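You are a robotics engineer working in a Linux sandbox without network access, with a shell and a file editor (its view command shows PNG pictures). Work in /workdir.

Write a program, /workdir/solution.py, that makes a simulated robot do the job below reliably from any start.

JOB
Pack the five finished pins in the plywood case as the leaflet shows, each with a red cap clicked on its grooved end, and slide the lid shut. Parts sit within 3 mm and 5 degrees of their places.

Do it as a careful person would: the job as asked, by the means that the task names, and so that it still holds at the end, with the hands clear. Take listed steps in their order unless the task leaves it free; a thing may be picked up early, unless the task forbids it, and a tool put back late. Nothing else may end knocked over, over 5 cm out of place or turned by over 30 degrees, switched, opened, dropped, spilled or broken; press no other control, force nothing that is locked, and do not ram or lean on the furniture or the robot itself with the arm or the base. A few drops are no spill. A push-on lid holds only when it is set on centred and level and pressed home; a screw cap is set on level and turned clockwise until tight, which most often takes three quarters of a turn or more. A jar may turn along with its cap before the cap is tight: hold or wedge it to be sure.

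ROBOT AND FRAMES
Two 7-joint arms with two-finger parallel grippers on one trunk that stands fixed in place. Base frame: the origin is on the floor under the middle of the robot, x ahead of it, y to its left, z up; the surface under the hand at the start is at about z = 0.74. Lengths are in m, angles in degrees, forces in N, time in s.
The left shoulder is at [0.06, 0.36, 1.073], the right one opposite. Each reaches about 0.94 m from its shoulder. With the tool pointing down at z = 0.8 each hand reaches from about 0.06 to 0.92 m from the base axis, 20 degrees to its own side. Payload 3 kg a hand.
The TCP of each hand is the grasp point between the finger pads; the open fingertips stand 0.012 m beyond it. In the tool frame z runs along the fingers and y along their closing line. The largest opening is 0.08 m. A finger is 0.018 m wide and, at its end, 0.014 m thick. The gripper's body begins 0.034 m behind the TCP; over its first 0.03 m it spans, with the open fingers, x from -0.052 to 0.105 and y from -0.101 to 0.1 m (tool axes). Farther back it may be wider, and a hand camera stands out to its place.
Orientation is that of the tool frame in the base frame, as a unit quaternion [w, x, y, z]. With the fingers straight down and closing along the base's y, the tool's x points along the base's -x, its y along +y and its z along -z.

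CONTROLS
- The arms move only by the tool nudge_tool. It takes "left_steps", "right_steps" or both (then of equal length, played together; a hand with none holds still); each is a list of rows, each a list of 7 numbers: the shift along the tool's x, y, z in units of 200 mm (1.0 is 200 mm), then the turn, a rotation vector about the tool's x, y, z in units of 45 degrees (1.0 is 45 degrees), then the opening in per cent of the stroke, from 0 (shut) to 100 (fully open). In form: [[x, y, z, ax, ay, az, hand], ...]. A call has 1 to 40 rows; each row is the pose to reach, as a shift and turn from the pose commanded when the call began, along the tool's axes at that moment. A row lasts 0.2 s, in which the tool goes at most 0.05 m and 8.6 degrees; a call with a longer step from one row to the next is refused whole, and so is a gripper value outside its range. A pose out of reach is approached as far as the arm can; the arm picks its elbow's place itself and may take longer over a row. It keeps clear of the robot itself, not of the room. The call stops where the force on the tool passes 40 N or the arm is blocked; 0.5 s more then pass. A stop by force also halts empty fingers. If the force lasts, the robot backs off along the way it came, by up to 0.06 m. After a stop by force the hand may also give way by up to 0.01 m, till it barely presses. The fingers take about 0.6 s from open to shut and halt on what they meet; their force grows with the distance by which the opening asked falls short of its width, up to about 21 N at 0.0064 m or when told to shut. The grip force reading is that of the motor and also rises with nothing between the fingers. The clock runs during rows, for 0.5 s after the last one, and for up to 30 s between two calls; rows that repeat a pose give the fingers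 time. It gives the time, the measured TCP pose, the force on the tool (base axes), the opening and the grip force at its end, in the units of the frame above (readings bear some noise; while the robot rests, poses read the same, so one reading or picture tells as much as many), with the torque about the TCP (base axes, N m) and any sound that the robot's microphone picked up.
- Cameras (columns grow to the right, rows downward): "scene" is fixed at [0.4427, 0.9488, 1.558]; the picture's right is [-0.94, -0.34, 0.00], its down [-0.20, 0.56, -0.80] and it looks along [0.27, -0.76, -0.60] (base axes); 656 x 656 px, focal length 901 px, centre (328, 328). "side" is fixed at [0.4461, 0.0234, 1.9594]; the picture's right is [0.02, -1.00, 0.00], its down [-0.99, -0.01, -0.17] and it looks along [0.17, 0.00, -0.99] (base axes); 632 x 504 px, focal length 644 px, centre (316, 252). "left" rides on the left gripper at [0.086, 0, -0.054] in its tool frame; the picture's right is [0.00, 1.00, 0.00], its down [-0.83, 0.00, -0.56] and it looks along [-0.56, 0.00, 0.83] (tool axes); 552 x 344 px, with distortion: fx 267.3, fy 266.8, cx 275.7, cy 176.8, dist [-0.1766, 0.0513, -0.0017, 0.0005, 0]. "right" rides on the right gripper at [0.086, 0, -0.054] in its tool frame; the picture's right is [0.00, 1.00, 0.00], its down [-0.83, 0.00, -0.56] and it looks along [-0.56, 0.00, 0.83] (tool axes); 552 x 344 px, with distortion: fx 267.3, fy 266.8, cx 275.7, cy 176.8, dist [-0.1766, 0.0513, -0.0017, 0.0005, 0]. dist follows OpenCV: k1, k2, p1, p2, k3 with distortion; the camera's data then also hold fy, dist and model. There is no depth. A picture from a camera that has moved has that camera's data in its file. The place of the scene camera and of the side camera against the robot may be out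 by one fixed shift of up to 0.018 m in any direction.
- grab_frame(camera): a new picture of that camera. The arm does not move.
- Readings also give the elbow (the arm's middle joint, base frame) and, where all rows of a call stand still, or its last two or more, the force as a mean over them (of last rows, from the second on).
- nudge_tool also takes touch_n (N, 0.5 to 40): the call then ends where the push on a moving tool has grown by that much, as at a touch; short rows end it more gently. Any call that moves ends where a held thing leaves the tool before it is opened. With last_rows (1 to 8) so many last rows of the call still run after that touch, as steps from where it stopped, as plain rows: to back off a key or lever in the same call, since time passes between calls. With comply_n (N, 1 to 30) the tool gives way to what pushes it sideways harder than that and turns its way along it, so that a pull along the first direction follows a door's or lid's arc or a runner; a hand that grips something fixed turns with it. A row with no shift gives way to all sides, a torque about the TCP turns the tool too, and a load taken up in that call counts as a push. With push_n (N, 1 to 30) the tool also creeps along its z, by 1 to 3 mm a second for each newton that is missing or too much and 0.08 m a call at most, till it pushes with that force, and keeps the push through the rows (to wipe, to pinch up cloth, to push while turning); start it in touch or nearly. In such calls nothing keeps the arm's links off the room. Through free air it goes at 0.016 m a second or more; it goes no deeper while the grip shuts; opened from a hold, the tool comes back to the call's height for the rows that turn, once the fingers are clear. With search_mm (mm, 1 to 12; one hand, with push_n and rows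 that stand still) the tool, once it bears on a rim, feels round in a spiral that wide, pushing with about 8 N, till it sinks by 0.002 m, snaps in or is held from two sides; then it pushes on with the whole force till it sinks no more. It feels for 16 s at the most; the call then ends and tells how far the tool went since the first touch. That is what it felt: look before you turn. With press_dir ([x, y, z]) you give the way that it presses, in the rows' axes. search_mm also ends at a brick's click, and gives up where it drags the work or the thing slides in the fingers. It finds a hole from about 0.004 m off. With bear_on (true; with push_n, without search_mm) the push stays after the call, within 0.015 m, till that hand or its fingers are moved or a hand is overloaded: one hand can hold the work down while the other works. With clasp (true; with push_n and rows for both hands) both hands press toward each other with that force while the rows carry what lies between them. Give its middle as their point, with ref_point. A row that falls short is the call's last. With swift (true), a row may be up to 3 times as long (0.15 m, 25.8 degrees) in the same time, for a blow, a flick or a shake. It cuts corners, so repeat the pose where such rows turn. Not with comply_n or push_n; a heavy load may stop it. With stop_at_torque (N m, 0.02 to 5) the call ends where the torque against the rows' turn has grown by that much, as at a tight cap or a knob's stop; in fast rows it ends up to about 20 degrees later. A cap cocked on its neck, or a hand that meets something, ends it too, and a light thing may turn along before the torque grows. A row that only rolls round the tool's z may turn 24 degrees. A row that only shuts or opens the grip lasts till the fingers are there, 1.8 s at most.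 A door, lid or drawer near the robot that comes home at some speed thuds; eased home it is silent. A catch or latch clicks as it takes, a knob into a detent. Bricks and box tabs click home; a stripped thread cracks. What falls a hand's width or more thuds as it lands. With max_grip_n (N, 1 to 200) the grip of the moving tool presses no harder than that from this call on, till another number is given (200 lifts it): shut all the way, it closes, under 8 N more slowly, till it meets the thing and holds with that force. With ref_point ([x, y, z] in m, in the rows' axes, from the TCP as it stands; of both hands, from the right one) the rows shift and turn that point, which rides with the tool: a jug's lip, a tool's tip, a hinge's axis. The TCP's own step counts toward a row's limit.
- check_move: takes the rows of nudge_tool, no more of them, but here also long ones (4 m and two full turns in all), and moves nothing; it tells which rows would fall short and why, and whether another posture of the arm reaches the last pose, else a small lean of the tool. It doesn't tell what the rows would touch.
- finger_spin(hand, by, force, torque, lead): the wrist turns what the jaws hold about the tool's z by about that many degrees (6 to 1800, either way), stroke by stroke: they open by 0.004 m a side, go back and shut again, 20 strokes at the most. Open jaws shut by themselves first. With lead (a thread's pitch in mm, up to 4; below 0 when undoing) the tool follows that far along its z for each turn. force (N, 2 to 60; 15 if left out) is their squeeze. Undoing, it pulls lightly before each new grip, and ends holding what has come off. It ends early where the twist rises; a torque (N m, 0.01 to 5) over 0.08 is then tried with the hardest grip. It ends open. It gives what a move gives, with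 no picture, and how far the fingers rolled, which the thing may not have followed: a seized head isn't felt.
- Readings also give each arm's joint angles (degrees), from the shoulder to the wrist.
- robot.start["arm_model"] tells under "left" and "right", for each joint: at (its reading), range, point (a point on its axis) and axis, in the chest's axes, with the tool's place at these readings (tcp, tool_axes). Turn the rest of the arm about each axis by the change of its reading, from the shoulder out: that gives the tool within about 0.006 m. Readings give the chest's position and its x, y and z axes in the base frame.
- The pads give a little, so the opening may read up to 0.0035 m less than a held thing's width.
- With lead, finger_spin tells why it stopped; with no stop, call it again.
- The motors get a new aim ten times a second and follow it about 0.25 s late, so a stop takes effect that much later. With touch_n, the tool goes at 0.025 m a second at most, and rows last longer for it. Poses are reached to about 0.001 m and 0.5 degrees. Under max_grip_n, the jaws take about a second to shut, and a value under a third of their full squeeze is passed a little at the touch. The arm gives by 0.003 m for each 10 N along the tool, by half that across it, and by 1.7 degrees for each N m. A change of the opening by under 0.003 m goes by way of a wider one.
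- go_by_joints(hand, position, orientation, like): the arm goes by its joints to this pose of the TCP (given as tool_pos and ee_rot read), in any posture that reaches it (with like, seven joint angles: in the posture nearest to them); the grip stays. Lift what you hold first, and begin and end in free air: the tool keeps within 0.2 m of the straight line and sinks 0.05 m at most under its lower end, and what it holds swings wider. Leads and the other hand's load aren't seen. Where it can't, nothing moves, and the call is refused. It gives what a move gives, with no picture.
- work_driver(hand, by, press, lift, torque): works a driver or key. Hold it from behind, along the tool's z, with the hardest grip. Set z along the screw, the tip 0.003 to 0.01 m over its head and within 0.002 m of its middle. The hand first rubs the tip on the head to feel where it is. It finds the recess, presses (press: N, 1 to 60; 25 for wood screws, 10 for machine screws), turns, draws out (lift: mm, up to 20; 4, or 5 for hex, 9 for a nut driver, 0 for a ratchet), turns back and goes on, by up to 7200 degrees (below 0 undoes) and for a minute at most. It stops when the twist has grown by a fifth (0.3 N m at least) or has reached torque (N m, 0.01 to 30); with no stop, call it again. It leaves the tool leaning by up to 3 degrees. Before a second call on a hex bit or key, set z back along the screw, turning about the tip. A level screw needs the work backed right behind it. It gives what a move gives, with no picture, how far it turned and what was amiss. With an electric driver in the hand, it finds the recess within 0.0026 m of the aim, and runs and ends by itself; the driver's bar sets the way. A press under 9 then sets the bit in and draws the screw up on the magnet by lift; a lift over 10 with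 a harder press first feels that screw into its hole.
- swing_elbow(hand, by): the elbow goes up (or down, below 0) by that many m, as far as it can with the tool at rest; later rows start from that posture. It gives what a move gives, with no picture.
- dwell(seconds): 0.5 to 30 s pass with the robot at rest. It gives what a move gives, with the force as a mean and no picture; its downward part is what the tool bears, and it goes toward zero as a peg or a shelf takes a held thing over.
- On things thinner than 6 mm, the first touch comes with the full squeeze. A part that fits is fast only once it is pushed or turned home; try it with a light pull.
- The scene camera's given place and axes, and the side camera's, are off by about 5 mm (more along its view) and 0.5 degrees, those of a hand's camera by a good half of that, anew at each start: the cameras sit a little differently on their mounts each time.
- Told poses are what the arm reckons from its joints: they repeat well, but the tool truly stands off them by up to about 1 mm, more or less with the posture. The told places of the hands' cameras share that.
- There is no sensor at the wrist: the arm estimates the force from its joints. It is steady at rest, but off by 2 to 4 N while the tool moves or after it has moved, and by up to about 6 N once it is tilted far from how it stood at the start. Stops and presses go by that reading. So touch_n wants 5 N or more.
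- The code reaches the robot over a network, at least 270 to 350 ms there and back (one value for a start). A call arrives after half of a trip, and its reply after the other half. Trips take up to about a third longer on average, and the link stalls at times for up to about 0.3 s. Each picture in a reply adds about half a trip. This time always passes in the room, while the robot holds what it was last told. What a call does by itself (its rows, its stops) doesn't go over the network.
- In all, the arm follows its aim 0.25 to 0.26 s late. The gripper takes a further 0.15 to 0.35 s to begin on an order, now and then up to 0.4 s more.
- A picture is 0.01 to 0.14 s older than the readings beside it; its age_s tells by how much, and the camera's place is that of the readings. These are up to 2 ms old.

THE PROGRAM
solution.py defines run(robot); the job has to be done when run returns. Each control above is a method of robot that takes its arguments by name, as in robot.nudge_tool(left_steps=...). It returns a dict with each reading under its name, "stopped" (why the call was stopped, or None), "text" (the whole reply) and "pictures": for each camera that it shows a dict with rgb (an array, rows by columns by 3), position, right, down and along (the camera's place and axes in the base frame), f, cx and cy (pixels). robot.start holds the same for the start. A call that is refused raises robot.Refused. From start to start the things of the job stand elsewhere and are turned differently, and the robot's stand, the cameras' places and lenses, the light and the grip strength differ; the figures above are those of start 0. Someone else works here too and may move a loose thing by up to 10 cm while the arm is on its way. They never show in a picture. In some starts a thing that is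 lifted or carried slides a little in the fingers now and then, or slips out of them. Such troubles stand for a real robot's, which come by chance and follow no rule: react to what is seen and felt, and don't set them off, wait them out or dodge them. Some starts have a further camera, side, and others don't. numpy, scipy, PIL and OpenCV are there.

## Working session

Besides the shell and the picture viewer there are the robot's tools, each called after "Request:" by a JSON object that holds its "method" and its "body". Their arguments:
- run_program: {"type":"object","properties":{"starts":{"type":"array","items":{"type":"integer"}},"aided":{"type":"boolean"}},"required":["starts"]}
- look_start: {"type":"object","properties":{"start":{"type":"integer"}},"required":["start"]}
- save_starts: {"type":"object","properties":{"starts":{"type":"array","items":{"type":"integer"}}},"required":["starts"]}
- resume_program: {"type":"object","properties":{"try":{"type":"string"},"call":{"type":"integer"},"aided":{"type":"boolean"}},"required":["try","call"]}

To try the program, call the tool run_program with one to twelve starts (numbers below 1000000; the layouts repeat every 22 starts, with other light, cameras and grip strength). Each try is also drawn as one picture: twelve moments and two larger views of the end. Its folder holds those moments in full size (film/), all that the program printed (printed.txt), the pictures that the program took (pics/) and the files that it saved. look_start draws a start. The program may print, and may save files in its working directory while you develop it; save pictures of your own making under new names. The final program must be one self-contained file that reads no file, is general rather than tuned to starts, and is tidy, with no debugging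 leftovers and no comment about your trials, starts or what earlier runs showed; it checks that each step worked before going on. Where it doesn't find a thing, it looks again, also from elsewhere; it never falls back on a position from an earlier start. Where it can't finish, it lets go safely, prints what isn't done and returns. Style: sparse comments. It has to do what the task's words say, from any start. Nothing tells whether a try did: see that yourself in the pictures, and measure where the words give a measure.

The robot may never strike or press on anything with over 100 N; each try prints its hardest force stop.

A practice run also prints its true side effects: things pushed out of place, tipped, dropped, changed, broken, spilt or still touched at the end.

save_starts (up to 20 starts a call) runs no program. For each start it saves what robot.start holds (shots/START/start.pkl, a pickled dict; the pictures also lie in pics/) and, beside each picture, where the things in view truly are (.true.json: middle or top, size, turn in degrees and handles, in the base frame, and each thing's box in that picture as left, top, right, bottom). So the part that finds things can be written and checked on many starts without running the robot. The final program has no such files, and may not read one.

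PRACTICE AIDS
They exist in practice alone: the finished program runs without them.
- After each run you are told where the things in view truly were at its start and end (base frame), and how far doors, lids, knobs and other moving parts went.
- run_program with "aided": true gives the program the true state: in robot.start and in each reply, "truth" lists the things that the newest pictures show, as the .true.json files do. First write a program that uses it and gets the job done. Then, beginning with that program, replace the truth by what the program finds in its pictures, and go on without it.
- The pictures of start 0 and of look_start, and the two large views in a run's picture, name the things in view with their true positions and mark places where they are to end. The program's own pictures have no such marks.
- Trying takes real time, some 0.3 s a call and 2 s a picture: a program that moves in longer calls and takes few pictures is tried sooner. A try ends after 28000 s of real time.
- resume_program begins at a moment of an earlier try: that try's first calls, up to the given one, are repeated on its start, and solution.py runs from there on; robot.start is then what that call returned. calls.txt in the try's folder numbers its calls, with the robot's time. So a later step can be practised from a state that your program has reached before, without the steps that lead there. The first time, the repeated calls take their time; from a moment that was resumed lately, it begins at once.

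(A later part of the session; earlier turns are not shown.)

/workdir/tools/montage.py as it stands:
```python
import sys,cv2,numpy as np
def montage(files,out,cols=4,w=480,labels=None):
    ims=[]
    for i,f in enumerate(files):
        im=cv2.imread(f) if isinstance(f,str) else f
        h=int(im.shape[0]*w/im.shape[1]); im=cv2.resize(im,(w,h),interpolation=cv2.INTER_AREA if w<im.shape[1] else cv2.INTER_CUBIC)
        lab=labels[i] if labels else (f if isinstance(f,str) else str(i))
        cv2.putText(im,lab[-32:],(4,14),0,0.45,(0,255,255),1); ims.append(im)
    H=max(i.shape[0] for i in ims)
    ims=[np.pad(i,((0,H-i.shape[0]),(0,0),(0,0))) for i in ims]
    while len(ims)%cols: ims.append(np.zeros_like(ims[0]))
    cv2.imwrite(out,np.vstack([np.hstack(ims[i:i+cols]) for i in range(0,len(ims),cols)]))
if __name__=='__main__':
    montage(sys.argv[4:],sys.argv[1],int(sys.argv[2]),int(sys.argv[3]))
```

View /workdir/view/a.png

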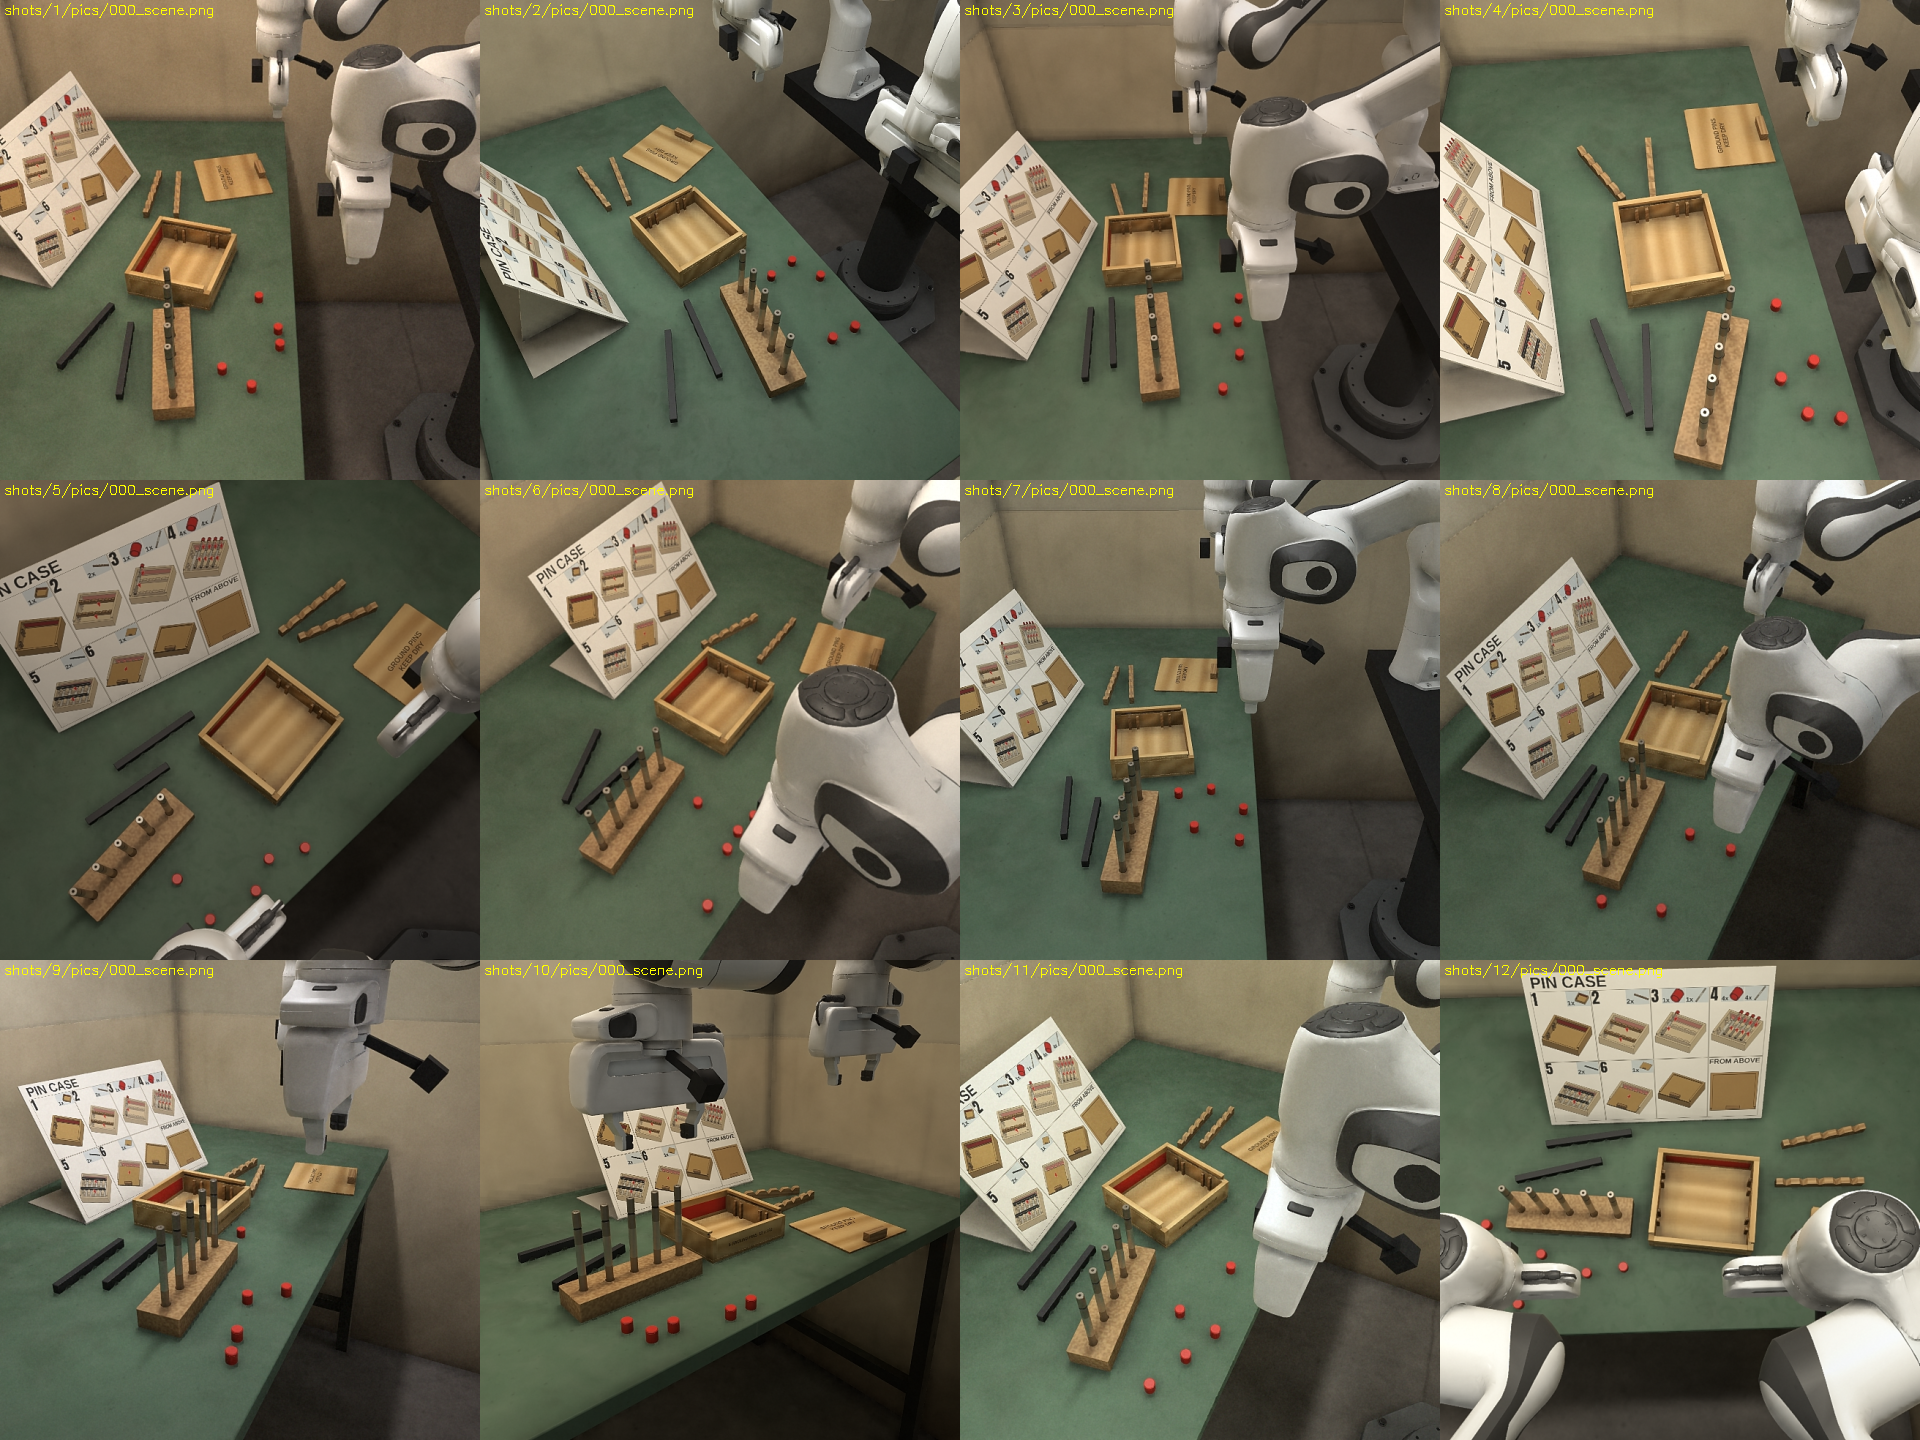

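```bash
cd /workdir; python3 - <<'E'
import cv2
im=cv2.imread('shots/12/pics/000_scene.png'); cv2.imwrite('view/a.png',cv2.resize(im[0:240,80:450],None,fx=5,fy=5,interpolation=cv2.INTER_CUBIC))
im=cv2.imread('shots/5/pics/000_scene.png'); cv2.imwrite('view/b.png',cv2.resize(im[0:350,0:370],None,fx=4.5,fy=4.5,interpolation=cv2.INTER_CUBIC))
E
```

```text
(no output)
```

View /workdir/view/a.png

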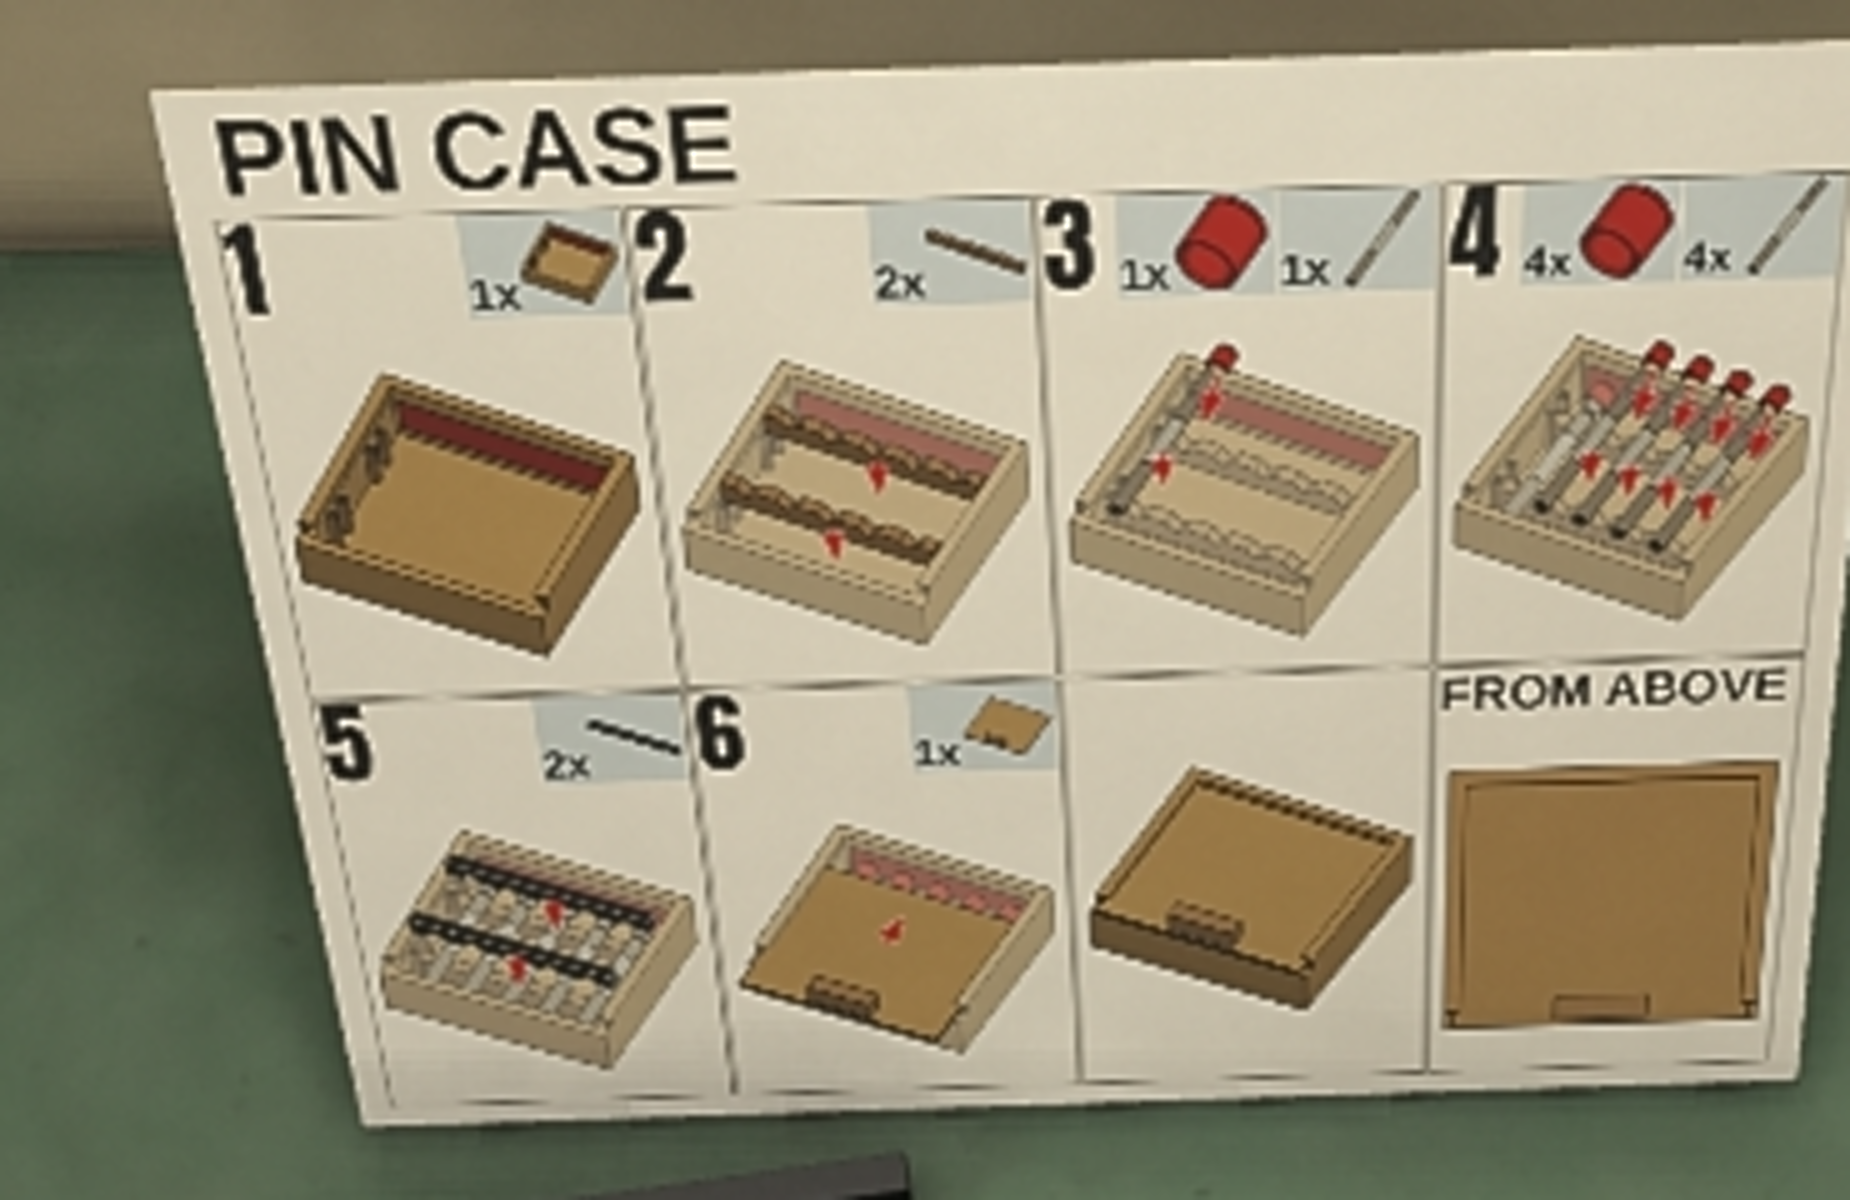

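Request:
{"method": "look_start", "body": {"start": 12}}

```text
time_s: 0.0
left_tool_pos: [0.5655, 0.2579, 0.9904]
left_ee_rot: [-0.001, -0.001, 1.0, 0.0]
left_contact_force: [0.0, 0.0, 0.0]
left_ft_torque: [0.0, 0.0, 0.0]
left_width: 0.08
left_gripper_force: 0.0
left_joint angles: [7.1, 0.4, 4.3, 130.8, -0.1, 48.9, 11.5]
left_elbow: [0.143, 0.3431, 1.3881]
right_tool_pos: [0.5491, -0.1234, 1.0769]
right_ee_rot: [0.001, 0.0, 1.0, 0.0]
right_contact_force: [0.0, 0.0, 0.0]
right_ft_torque: [0.0, 0.0, 0.0]
right_width: 0.08
right_gripper_force: 0.1
right_joint angles: [21.6, -1.0, 4.2, 118.9, 0.1, 62.0, 25.7]
right_elbow: [0.1292, -0.3261, 1.39]
chest position: [-0.0001, -0.0002, 1.0729]
chest axes: [[1.0, 0.0, 0.0], [0.0, 1.0, 0.0], [0.0, 0.0, 1.0]]
pictures: runs/003_start12/pics/000_scene.png, runs/003_start12/pics/000_right.png, runs/003_start12/pics/000_left.png, runs/003_start12/pics/000_side.png
```

View /workdir/runs/003_start12/pics/000_scene.png

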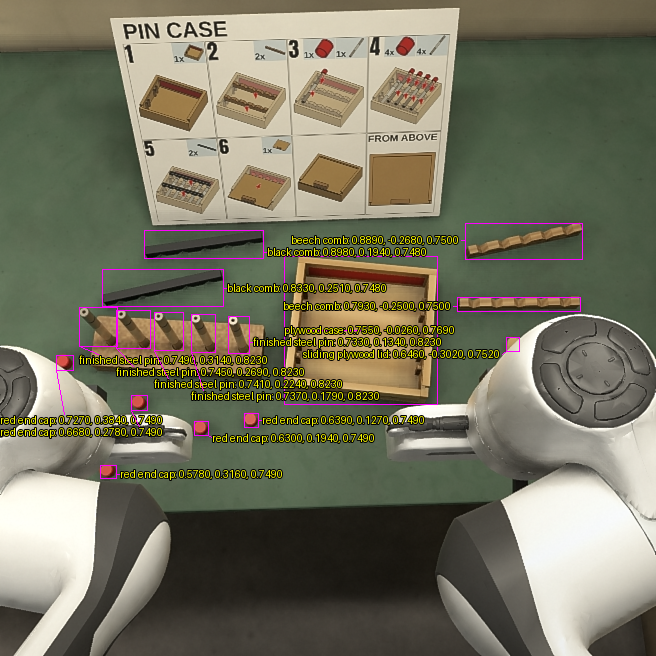

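```bash
cd /workdir; python3 tools/montage.py view/a.png 4 480 $(for i in $(seq 1 12); do echo shots/$i/pics/000_side.png; done); python3 - <<'E'
import pickle
for s in range(0,40,3):
    d=pickle.load(open(f'shots/{s}/start.pkl','rb'))
    p=d['pictures']
    print(s,p['side']['position'],p['side']['f'],p['side']['rgb'].shape,p['scene']['f'],p['scene']['rgb'].shape,p['left']['f'],p['left']['rgb'].shape,p['left']['dist'],p['right']['f'],p['left']['position']-d['left_tool_pos'],p['left']['along'],p['right']['position']-d['right_tool_pos'])
E
```

```text
0 [0.4461 0.0234 1.9594] 644.5 (504, 632, 3) 901.2 (656, 656, 3) 267.3 (344, 552, 3) [-0.1766  0.0513 -0.0017  0.0005  0.    ] 267.3 [-0.0854  0.0002  0.0542] [ 5.632e-01  2.000e-04 -8.263e-01] [-0.086   0.0003  0.0534]
3 [ 0.2658 -0.1954  2.1158] 692.4 (504, 632, 3) 588.9 (656, 656, 3) 267.3 (344, 552, 3) [-0.1766  0.0513 -0.0017  0.0005  0.    ] 267.3 [-0.0872  0.0002  0.054 ] [ 0.563  -0.001  -0.8265] [-0.0863 -0.0002  0.0529]
6 [ 0.2803 -0.2948  2.0729] 692.4 (504, 632, 3) 673.8 (656, 656, 3) 267.3 (344, 552, 3) [-0.1766  0.0513 -0.0017  0.0005  0.    ] 267.3 [-0.0855 -0.0005  0.0538] [ 0.5629 -0.0018 -0.8266] [-8.62e-02 -1.00e-04  5.34e-02]
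9 [ 0.4796 -0.1629  1.8343] 579.8 (504, 632, 3) 661.0 (656, 656, 3) 267.3 (344, 552, 3) [-0.1766  0.0513 -0.0017  0.0005  0.    ] 267.3 [-0.0873  0.0002  0.0536] [ 5.629e-01  2.000e-04 -8.266e-01] [-0.0863  0.      0.0532]
12 [0.911  0.4025 2.0552] 692.4 (504, 632, 3) 774.4 (656, 656, 3) 267.3 (344, 552, 3) [-0.1766  0.0513 -0.0017  0.0005  0.    ] 267.3 [-0.0858  0.0005  0.0541] [ 0.5621  0.0011 -0.8271] [-0.0868  0.      0.0531]
15 [ 0.5299 -0.0308  1.7904] 635.2 (504, 632, 3) 672.3 (656, 656, 3) 267.3 (344, 552, 3) [-0.1766  0.0513 -0.0017  0.0005  0.    ] 267.3 [-0.0855 -0.0003  0.054 ] [ 5.636e-01  8.000e-04 -8.260e-01] [-8.63e-02  1.00e-04  5.38e-02]
18 [ 0.5195 -0.1443  1.832 ] 692.4 (504, 632, 3) 879.4 (656, 656, 3) 267.3 (344, 552, 3) [-0.1766  0.0513 -0.0017  0.0005  0.    ] 267.3 [-0.0868 -0.0004  0.054 ] [ 5.618e-01  6.000e-04 -8.273e-01] [-0.0865  0.0002  0.0533]
21 [ 0.5083 -0.1741  1.8101] 528.0 (504, 632, 3) 693.6 (656, 656, 3) 267.3 (344, 552, 3) [-0.1766  0.0513 -0.0017  0.0005  0.    ] 267.3 [-0.0865  0.0008  0.0538] [ 0.5623 -0.0015 -0.8269] [-0.086  -0.0002  0.0533]
24 [ 1.026  -0.0485  1.7824] 598.0 (504, 632, 3) 657.8 (656, 656, 3) 267.3 (344, 552, 3) [-0.1766  0.0513 -0.0017  0.0005  0.    ] 267.3 [-0.0862 -0.0013  0.0538] [ 5.634e-01  6.000e-04 -8.262e-01] [-0.086   0.0003  0.0532]
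27 [ 0.4078 -0.1291  1.7918] 538.3 (504, 632, 3) 901.2 (656, 656, 3) 267.3 (344, 552, 3) [-0.1766  0.0513 -0.0017  0.0005  0.    ] 267.3 [-0.0858 -0.0007  0.0536] [ 5.626e-01 -8.000e-04 -8.268e-01] [-0.0863  0.0003  0.0529]
30 [0.5305 0.0126 1.7886] 566.8 (504, 632, 3) 901.2 (656, 656, 3) 267.3 (344, 552, 3) [-0.1766  0.0513 -0.0017  0.0005  0.    ] 267.3 [-0.0852 -0.0005  0.0539] [ 5.629e-01  2.000e-04 -8.266e-01] [-0.0863  0.0001  0.053 ]
33 [ 0.4325 -0.2668  1.7327] 517.0 (504, 632, 3) 901.2 (656, 656, 3) 267.3 (344, 552, 3) [-0.1766  0.0513 -0.0017  0.0005  0.    ] 267.3 [-0.0875  0.0003  0.0539] [ 5.638e-01  4.000e-04 -8.259e-01] [-0.0863 -0.0002  0.0532]
36 [ 0.4571 -0.1743  1.7753] 519.4 (504, 632, 3) 876.9 (656, 656, 3) 267.3 (344, 552, 3) [-0.1766  0.0513 -0.0017  0.0005  0.    ] 267.3 [-0.0869 -0.0009  0.054 ] [ 0.5605  0.0016 -0.8282] [-0.0863  0.      0.0531]
39 [ 0.4073 -0.1394  1.7943] 609.3 (504, 632, 3) 670.4 (656, 656, 3) 267.3 (344, 552, 3) [-0.1766  0.0513 -0.0017  0.0005  0.    ] 267.3 [-0.0856  0.0005  0.0541] [ 5.623e-01 -1.000e-04 -8.269e-01] [-0.0862 -0.0003  0.0534]
```

View /workdir/view/a.png

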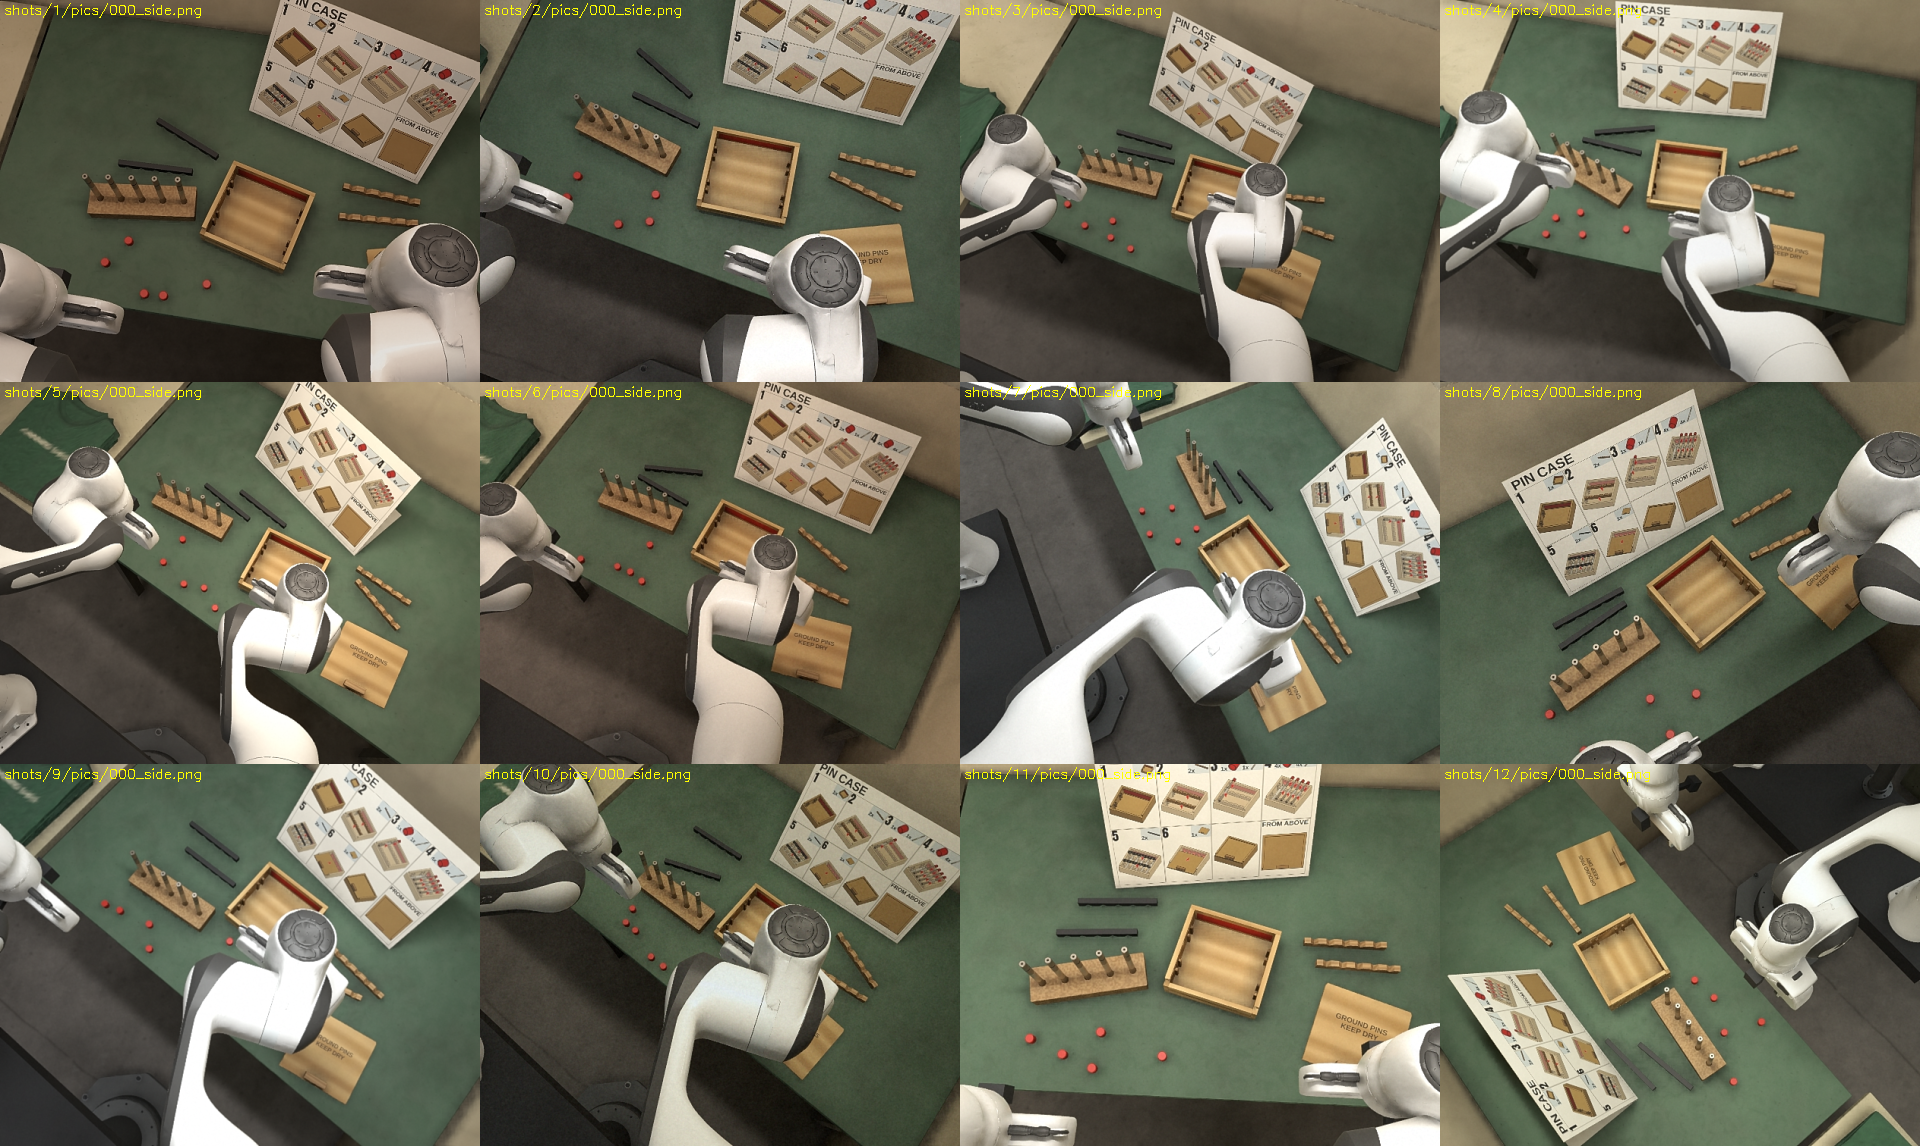

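```bash
cd /workdir; mkdir -p dev; cat > dev/base0.py <<'E'
import numpy as np, time, pickle
from scipy.spatial.transform import Rotation as Rot
R0=np.diag([-1.,1,-1])
def rz(d): return Rot.from_euler('z',d,degrees=True).as_matrix()
def ry(d): return Rot.from_euler('y',d,degrees=True).as_matrix()
def rx(d): return Rot.from_euler('x',d,degrees=True).as_matrix()
def q2R(q): return Rot.from_quat([q[1],q[2],q[3],q[0]]).as_matrix()
def R2q(R):
    q=Rot.from_matrix(R).as_quat(); return [float(q[3]),float(q[0]),float(q[1]),float(q[2])]
CAMP=np.array([0.086,0,-0.054])
class B:
    def __init__(s,robot):
        s.r=robot; s.last=robot.start; s.grip={'left':100,'right':100}; s.log=[]
    def pose(s,h): return np.array(s.last[h+'_tool_pos']),q2R(s.last[h+'_ee_rot'])
    def move(s,h,p=None,R=None,g=None,step=0.04,hold=0,**kw):
        p0,Ra=s.pose(h)
        p=p0 if p is None else np.array(p,float); R=Ra if R is None else R
        if g is not None: s.grip[h]=g
        d=Ra.T@(p-p0); rv=Rot.from_matrix(Ra.T@R).as_rotvec()
        n=int(max(1,np.ceil(np.linalg.norm(d)/step),np.ceil(np.degrees(np.linalg.norm(rv))/7.5)))
        rows=[[*(d*k/n/0.2),*(np.degrees(rv)*k/n/45),s.grip[h]] for k in range(1,n+1)]
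        rows+=[rows[-1]]*hold
        rows=[[float(x) for x in r] for r in rows]
        s.last=s.r.nudge_tool(**{h+'_steps':rows},**kw)
        q,Rb=s.pose(h)
        print('mv',h,'t',s.last['time_s'],'err',np.round((q-p)*1000,1),round(np.degrees(Rot.from_matrix(R.T@Rb).magnitude()),2),'F',s.last[h+'_contact_force'],'w',s.last[h+'_width'],s.last[h+'_joint angles'],s.last['stopped'],list(s.last.get('pictures',{})))
        return s.last
    def snap(s,h,tag=''):
        r=s.r.grab_frame(camera=h)
        s.log.append((tag,h,{k:v for k,v in r.items()}))
        return r
    def save(s): pickle.dump(s.log,open('log.pkl','wb'))
    def view(s,h,target,dist,az,pitch=0,tag=''):
        R=rz(az)@ry(-pitch)@R0
        al=R@np.array([-0.563,0,0.8265])
        p=np.array(target)-dist*al-R@CAMP
        s.move(h,p,R); s.snap(h,tag)
E
cat dev/base0.py > solution.py; cat >> solution.py <<'E'
def run(robot):
    b=B(robot)
    c=np.array([0.792,-0.037,0.77])
    t=time.time()
    r=b.move('right',[0.6,-0.2,1.0],R0); print(r['text']); print(r.keys(), time.time()-t)
    r=b.snap('right'); print(r['text']); print(r.keys(), time.time()-t)
    b.view('right',c,0.25,-6,0,'case')
    b.view('right',c,0.2,-6,-20,'case')
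    b.view('right',c+rz(-6)@[0,0.08,0],0.17,84,0,'caseL')
    b.view('right',c+rz(-6)@[-0.05,0.08,0],0.15,60,0,'caseL')
    b.view('right',c+rz(-6)@[-0.08,0.08,0.02],0.15,20,10,'caseLf')
    b.view('right',c+rz(-6)@[-0.09,0.0,0.02],0.2,-6,30,'casefront')
    b.view('right',c+rz(-6)@[-0.09,-0.08,0.02],0.13,-6,30,'casefrontR')
    b.move('right',[0.72,-0.1,0.9],R0)
    b.view('right',c+rz(-6)@[0,-0.08,0],0.17,-80,0,'caseR')
    b.move('right',[0.72,-0.2,0.9],R0)
    b.view('right',[0.847,-0.279,0.75],0.15,-21,10,'beech')
    b.view('right',[0.666,-0.317,0.75],0.22,-10,0,'lid')
    b.view('right',[0.60,-0.305,0.75],0.15,60,0,'lid')
    b.move('right',[0.6,-0.3,1.0],R0)
    b.move('left',[0.55,0.3,1.0],R0)
    b.snap('left')
    b.view('left',[0.739,0.282,0.85],0.25,12,0,'pins')
    b.view('left',[0.739,0.282,0.87],0.16,12,20,'pins')
    b.move('left',[0.6,0.25,0.95],R0)
    b.view('left',[0.581,0.14,0.75],0.14,0,0,'caps')
    b.move('left',[0.6,0.2,1.0],R0)
    b.view('left',[0.86,0.19,0.75],0.28,0,-10,'black')
    b.save()
E
```

```text
(no output)
```

Request:
{"method": "run_program", "body": {"starts": [0], "aided": true}}

```text
start 0: the program ran to its end; ended at 59 s after 39 calls; force stops 0; side effects: none; picture: runs/004_start0/film.png
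truly, at the start (base frame, m): plywood case middle [0.792, -0.037, 0.769], turned -96.0 degrees; beech comb middle [0.912, -0.25, 0.75], turned -95.0 degrees; black comb middle [0.847, 0.217, 0.748], turned -91.0 degrees; beech comb middle [0.847, -0.279, 0.75], turned -111.0 degrees; black comb middle [0.881, 0.178, 0.748], turned -89.0 degrees; finished steel pin middle [0.72, 0.37, 0.823], turned -78.0 degrees; finished steel pin middle [0.73, 0.326, 0.823], turned -78.0 degrees; finished steel pin middle [0.739, 0.282, 0.823], turned -78.0 degrees; finished steel pin middle [0.749, 0.238, 0.823], turned -78.0 degrees; finished steel pin middle [0.758, 0.194, 0.823], turned -78.0 degrees; sliding plywood lid middle [0.666, -0.317, 0.752], turned -100.0 degrees; red end cap middle [0.57, 0.32, 0.749], turned -119.0 degrees; red end cap middle [0.557, 0.226, 0.749], turned -90.0 degrees; red end cap middle [0.591, 0.239, 0.749], turned -77.0 degrees; red end cap middle [0.581, 0.14, 0.749], turned -96.0 degrees; red end cap middle [0.631, 0.091, 0.749], turned -105.0 degrees
truly, at the end (base frame, m): plywood case middle [0.792, -0.037, 0.769], turned -96.0 degrees; beech comb middle [0.912, -0.25, 0.75], turned -95.0 degrees; black comb middle [0.847, 0.217, 0.748], turned -91.0 degrees; beech comb middle [0.847, -0.279, 0.75], turned -111.0 degrees; black comb middle [0.881, 0.178, 0.748], turned -89.0 degrees; finished steel pin middle [0.72, 0.37, 0.823], turned -78.0 degrees; finished steel pin middle [0.73, 0.326, 0.823], turned -78.0 degrees; finished steel pin middle [0.739, 0.282, 0.823], turned -78.0 degrees; finished steel pin middle [0.749, 0.238, 0.823], turned -78.0 degrees; finished steel pin middle [0.758, 0.194, 0.823], turned -78.0 degrees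; sliding plywood lid middle [0.666, -0.317, 0.752], turned -100.0 degrees; red end cap middle [0.57, 0.32, 0.749], turned -119.0 degrees; red end cap middle [0.557, 0.226, 0.749], turned -90.0 degrees; red end cap middle [0.591, 0.239, 0.749], turned -77.0 degrees; red end cap middle [0.581, 0.14, 0.749], turned -96.0 degrees; red end cap middle [0.631, 0.091, 0.749], turned -105.0 degrees
33 F [-3.1, -1.4, -1.8] w 0.08 [21.7, 46.6, 6.3, 70.5, -5.4, 63.1, 34.4] None []
mv right t 6.0 err [-38.4   3.5  21.6] 11.15 F [-1.9, -0.4, -2.0] w 0.08 [21.3, 70.3, 7.4, 29.3, -2.3, 88.1, 30.4] None []
mv right t 7.7 err [-32.4 -66.1  46.6] 86.74 F [-2.7, -2.6, -0.8] w 0.08 [21.6, 71.3, 7.4, 27.8, -2.9, 88.5, 27.2] None []
mv right t 11.1 err [0.1 1.  0.2] 0.26 F [-3.6, -1.2, -3.0] w 0.08 [26.6, 71.9, 10.7, 37.5, -10.5, 71.1, -26.7] None []
mv right t 13.9 err [ 0.7 -0.3  0.8] 0.18 F [-3.4, -1.1, -1.0] w 0.08 [29.7, 48.8, 3.5, 79.0, -7.0, 42.5, 16.5] None []
mv right t 16.3 err [-0.3 -0.4 -0.2] 0.1 F [-2.2, -0.9, -1.7] w 0.08 [59.7, 32.3, -29.5, 118.2, -24.7, 11.4, 66.5] None []
mv right t 18.4 err [-0.4 -0.1  0.1] 0.25 F [-3.0, -2.8, -1.0] w 0.08 [45.6, 36.5, -25.0, 116.5, -23.4, 4.8, 57.2] None []
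mv right t 20.8 err [ 0.1  0.1 -0.2] 0.32 F [-4.8, -0.7, -1.0] w 0.08 [18.4, 39.1, 3.9, 87.1, -3.2, 54.0, 23.1] None []
mv right t 23.9 err [-0.4 -0.2  0.6] 0.49 F [-4.0, 0.0, -1.7] w 0.08 [25.7, 55.0, -10.1, 66.1, 9.8, 59.9, 95.4] None []
mv right t 27.5 err [-0.3  0.4 -0.2] 0.73 F [-2.7, -1.5, -0.3] w 0.08 [11.3, 33.5, 2.8, 96.8, -2.2, 49.2, 14.5] None []
mv right t 29.5 err [-0.3 -1.7 -0.8] 0.77 F [-2.7, -1.6, -0.2] w 0.08 [10.3, 56.7, -5.0, 71.0, -1.1, 44.2, 30.2] None []
mv right t 32.1 err [-0.6 -0.4 -1.5] 0.59 F [-2.3, 0.2, -1.8] w 0.08 [3.9, 19.9, 1.1, 123.5, -0.5, 36.1, 14.9] None []
mv right t 35.6 err [0.6 0.6 1.3] 0.28 F [-2.5, -1.2, -0.2] w 0.08 [-6.9, 24.5, 12.1, 127.9, -10.9, 28.7, -46.4] None []
mv right t 38.8 err [-0.5 -1.4 -0.5] 0.34 F [-2.2, -2.7, -1.0] w 0.08 [-1.6, 3.9, 7.9, 124.9, -0.7, 51.2, 7.1] None []
mv left t 42.7 err [-0.8  0.9  0.7] 0.0 F [1.2, -0.1, -0.4] w 0.08 [-27.7, -5.1, 34.3, 134.7, 3.7, 49.5, 4.1] None []
mv left t 44.9 err [ 1.3 -0.1 -0.4] 0.37 F [-0.2, -0.9, -0.2] w 0.08 [-22.5, 21.8, 34.3, 103.9, -14.5, 58.9, 29.5] None []
mv left t 47.6 err [-0.1 -0.4 -0.6] 0.47 F [0.0, 0.0, -2.0] w 0.08 [-16.7, 22.7, 24.7, 116.2, -33.8, 27.2, 45.1] None []
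mv left t 49.8 err [-0.1 -0.5  0.2] 0.36 F [0.2, -0.7, -0.4] w 0.08 [-25.6, 11.9, 37.8, 125.6, -10.4, 45.1, 19.0] None []
mv left t 52.5 err [-1.9  1.2  1. ] 0.28 F [0.1, -1.1, -0.5] w 0.08 [-8.3, 32.5, 29.7, 121.1, -28.8, 33.6, 42.0] None []
mv left t 55.6 err [ 1.6 -1.  -0.4] 0.28 F [0.0, -1.2, -1.5] w 0.08 [-21.4, 9.6, 39.1, 119.9, -7.6, 53.0, 21.8] None []
mv left t 58.3 err [-10.7   0.8   2.4] 0.79 F [-0.3, -0.4, 0.4] w 0.08 [5.4, 69.7, 24.6, 27.0, -20.2, 94.4, 16.4] None []
```

```bash
cd /workdir; ls runs/004_start0 runs/004_start0/pics | head -40; head -c 3500 runs/004_start0/printed.txt; head -5 runs/004_start0/calls.txt; python3 tools/montage.py view/a.png 3 660 $(ls runs/004_start0/pics/*.png | tail -n +5)
```

```text
runs/004_start0:
calls.txt
film
film.png
log.pkl
pics
printed.txt
solution.py

runs/004_start0/pics:
000_left.json
000_left.png
000_right.json
000_right.png
000_scene.json
000_scene.png
000_side.json
000_side.png
002_right.json
002_right.png
004_right.json
004_right.png
007_right.json
007_right.png
009_right.json
009_right.png
012_right.json
012_right.png
014_right.json
014_right.png
017_right.json
017_right.png
019_right.json
019_right.png
023_right.json
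023_right.png
027_right.json
027_right.png
029_right.json
029_right.png
mv right t 1.1 err [-0.2  0.3  0. ] 0.26 F [-3.9, -0.1, -1.7] w 0.08 [10.7, 7.3, 6.0, 120.4, -1.0, 52.6, 17.3] None []
time_s: 1.1
left_tool_pos: [0.3386, 0.674, 0.9956]
left_ee_rot: [0.0, 0.0, 1.0, 0.001]
left_contact_force: [0.9, -0.4, -1.5]
left_ft_torque: [0.05, 0.07, 0.01]
left_width: 0.08
left_gripper_force: 0.1
left_joint angles: [-49.3, -16.0, 1.0, 148.2, 0.3, 47.7, -48.6]
left_elbow: [0.056, 0.3529, 1.399]
right_tool_pos: [0.5998, -0.1997, 1.0]
right_ee_rot: [-0.002, 0.0, 1.0, -0.001]
right_contact_force: [-3.9, -0.1, -1.7]
right_ft_torque: [-0.01, -0.35, 0.0]
right_width: 0.08
right_gripper_force: 0.1
right_joint angles: [10.7, 7.3, 6.0, 120.4, -1.0, 52.6, 17.3]
right_elbow: [0.1778, -0.3288, 1.376]
right joints allow a turn about the tool's z of: [100.0, -230.0]
chest position: [-0.0002, -0.0001, 1.073]
chest axes: [[1.0, 0.0, 0.0002], [0.0, 1.0, 0.0001], [-0.0002, -0.0001, 1.0]]
dict_keys(['stopped', 'text', 'time_s', 'left_tool_pos', 'left_ee_rot', 'left_contact_force', 'left_ft_torque', 'left_width', 'left_gripper_force', 'left_joint angles', 'left_elbow', 'right_tool_pos', 'right_ee_rot', 'right_contact_force', 'right_ft_torque', 'right_width', 'right_gripper_force', 'right_joint angles', 'right_elbow', "right joints allow a turn about the tool's z of", 'chest position', 'chest axes', 'truth', 'pictures']) 0.759904146194458
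taken
dict_keys(['stopped', 'text', 'taken', 'truth', 'pictures']) 1.8824207782745361
mv right t 3.7 err [ 0.3 -0.   1.1] 0.33 F [-3.1, -1.4, -1.8] w 0.08 [21.7, 46.6, 6.3, 70.5, -5.4, 63.1, 34.4] None []
mv right t 6.0 err [-38.4   3.5  21.6] 11.15 F [-1.9, -0.4, -2.0] w 0.08 [21.3, 70.3, 7.4, 29.3, -2.3, 88.1, 30.4] None []
mv right t 7.7 err [-32.4 -66.1  46.6] 86.74 F [-2.7, -2.6, -0.8] w 0.08 [21.6, 71.3, 7.4, 27.8, -2.9, 88.5, 27.2] None []
mv right t 11.1 err [0.1 1.  0.2] 0.26 F [-3.6, -1.2, -3.0] w 0.08 [26.6, 71.9, 10.7, 37.5, -10.5, 71.1, -26.7] None []
mv right t 13.9 err [ 0.7 -0.3  0.8] 0.18 F [-3.4, -1.1, -1.0] w 0.08 [29.7, 48.8, 3.5, 79.0, -7.0, 42.5, 16.5] None []
mv right t 16.3 err [-0.3 -0.4 -0.2] 0.1 F [-2.2, -0.9, -1.7] w 0.08 [59.7, 32.3, -29.5, 118.2, -24.7, 11.4, 66.5] None []
mv right t 18.4 err [-0.4 -0.1  0.1] 0.25 F [-3.0, -2.8, -1.0] w 0.08 [45.6, 36.5, -25.0, 116.5, -23.4, 4.8, 57.2] None []
mv right t 20.8 err [ 0.1  0.1 -0.2] 0.32 F [-4.8, -0.7, -1.0] w 0.08 [18.4, 39.1, 3.9, 87.1, -3.2, 54.0, 23.1] None []
mv right t 23.9 err [-0.4 -0.2  0.6] 0.49 F [-4.0, 0.0, -1.7] w 0.08 [25.7, 55.0, -10.1, 66.1, 9.8, 59.9, 95.4] None []
mv right t 27.5 err [-0.3  0.4 -0.2] 0.73 F [-2.7, -1.5, -0.3] w 0.08 [11.3, 33.5, 2.8, 96.8, -2.2, 49.2, 14.5] None []
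mv right t 29.5 err [-0.3 -1.7 -0.8] 0.77 F [-2.7, -1.6, -0.2] w 0.08 [10.3, 56.7, -5.0, 71.0, -1.1, 44.2, 30.2] None []
mv right t 32.1 err [-0.6 -0.4 -1.5] 0.59 F [-2.3, 0.2, -1.8] w 0.08 [3.9, 19.9, 1.1, 123.5, -0.5, 36.1, 14.9] None []
mv right t 35.6 err [0.6 0.6 1.3] 0.28 F [-2.5, -1.2, -0.2] w 0.08 [-6.9, 24.5, 12.1, 127.9, -10.9, 28.7, -46.4] None []
mv right t 38.8 err [-0.5 -1.4 -0.5] 0.34 F [-2.2, -2.7, -1.0] w 0.08 [-1.6, 3.9, 7.9, 124.9, -0.7, 51.2, 7.1] None []
mv left t 42.7 err [-0.8  0.9  0.7] 0.0 F [1.2, -0.1, -0.4] w 0.08 [-27.7, -5.1, 34.3, 134.7, 3.7, 49.5, 4.1] None []
mv left t 44.9 err [ 1.3 -0.1 -0.4] 0.37 F [-0.2, -0.9, -0.2] w 0.08 [-22.5, 21.8, 34.3, 103.9, -14.5, 58.9, 29.5] None []
mv left t 47.6 err [-0.1 -0.4 -0.6] 0.47 F [0.0, 0.0, -2.0] w 0.08 [-16.7, 22.7, 24.7, 116.2, -33.8, 27.2, 45.1] None []
1 1.1 s nudge_tool
2 1.5 s grab_frame
3 3.7 s nudge_tool
4 4.1 s grab_frame
5 6.0 s nudge_tool
```

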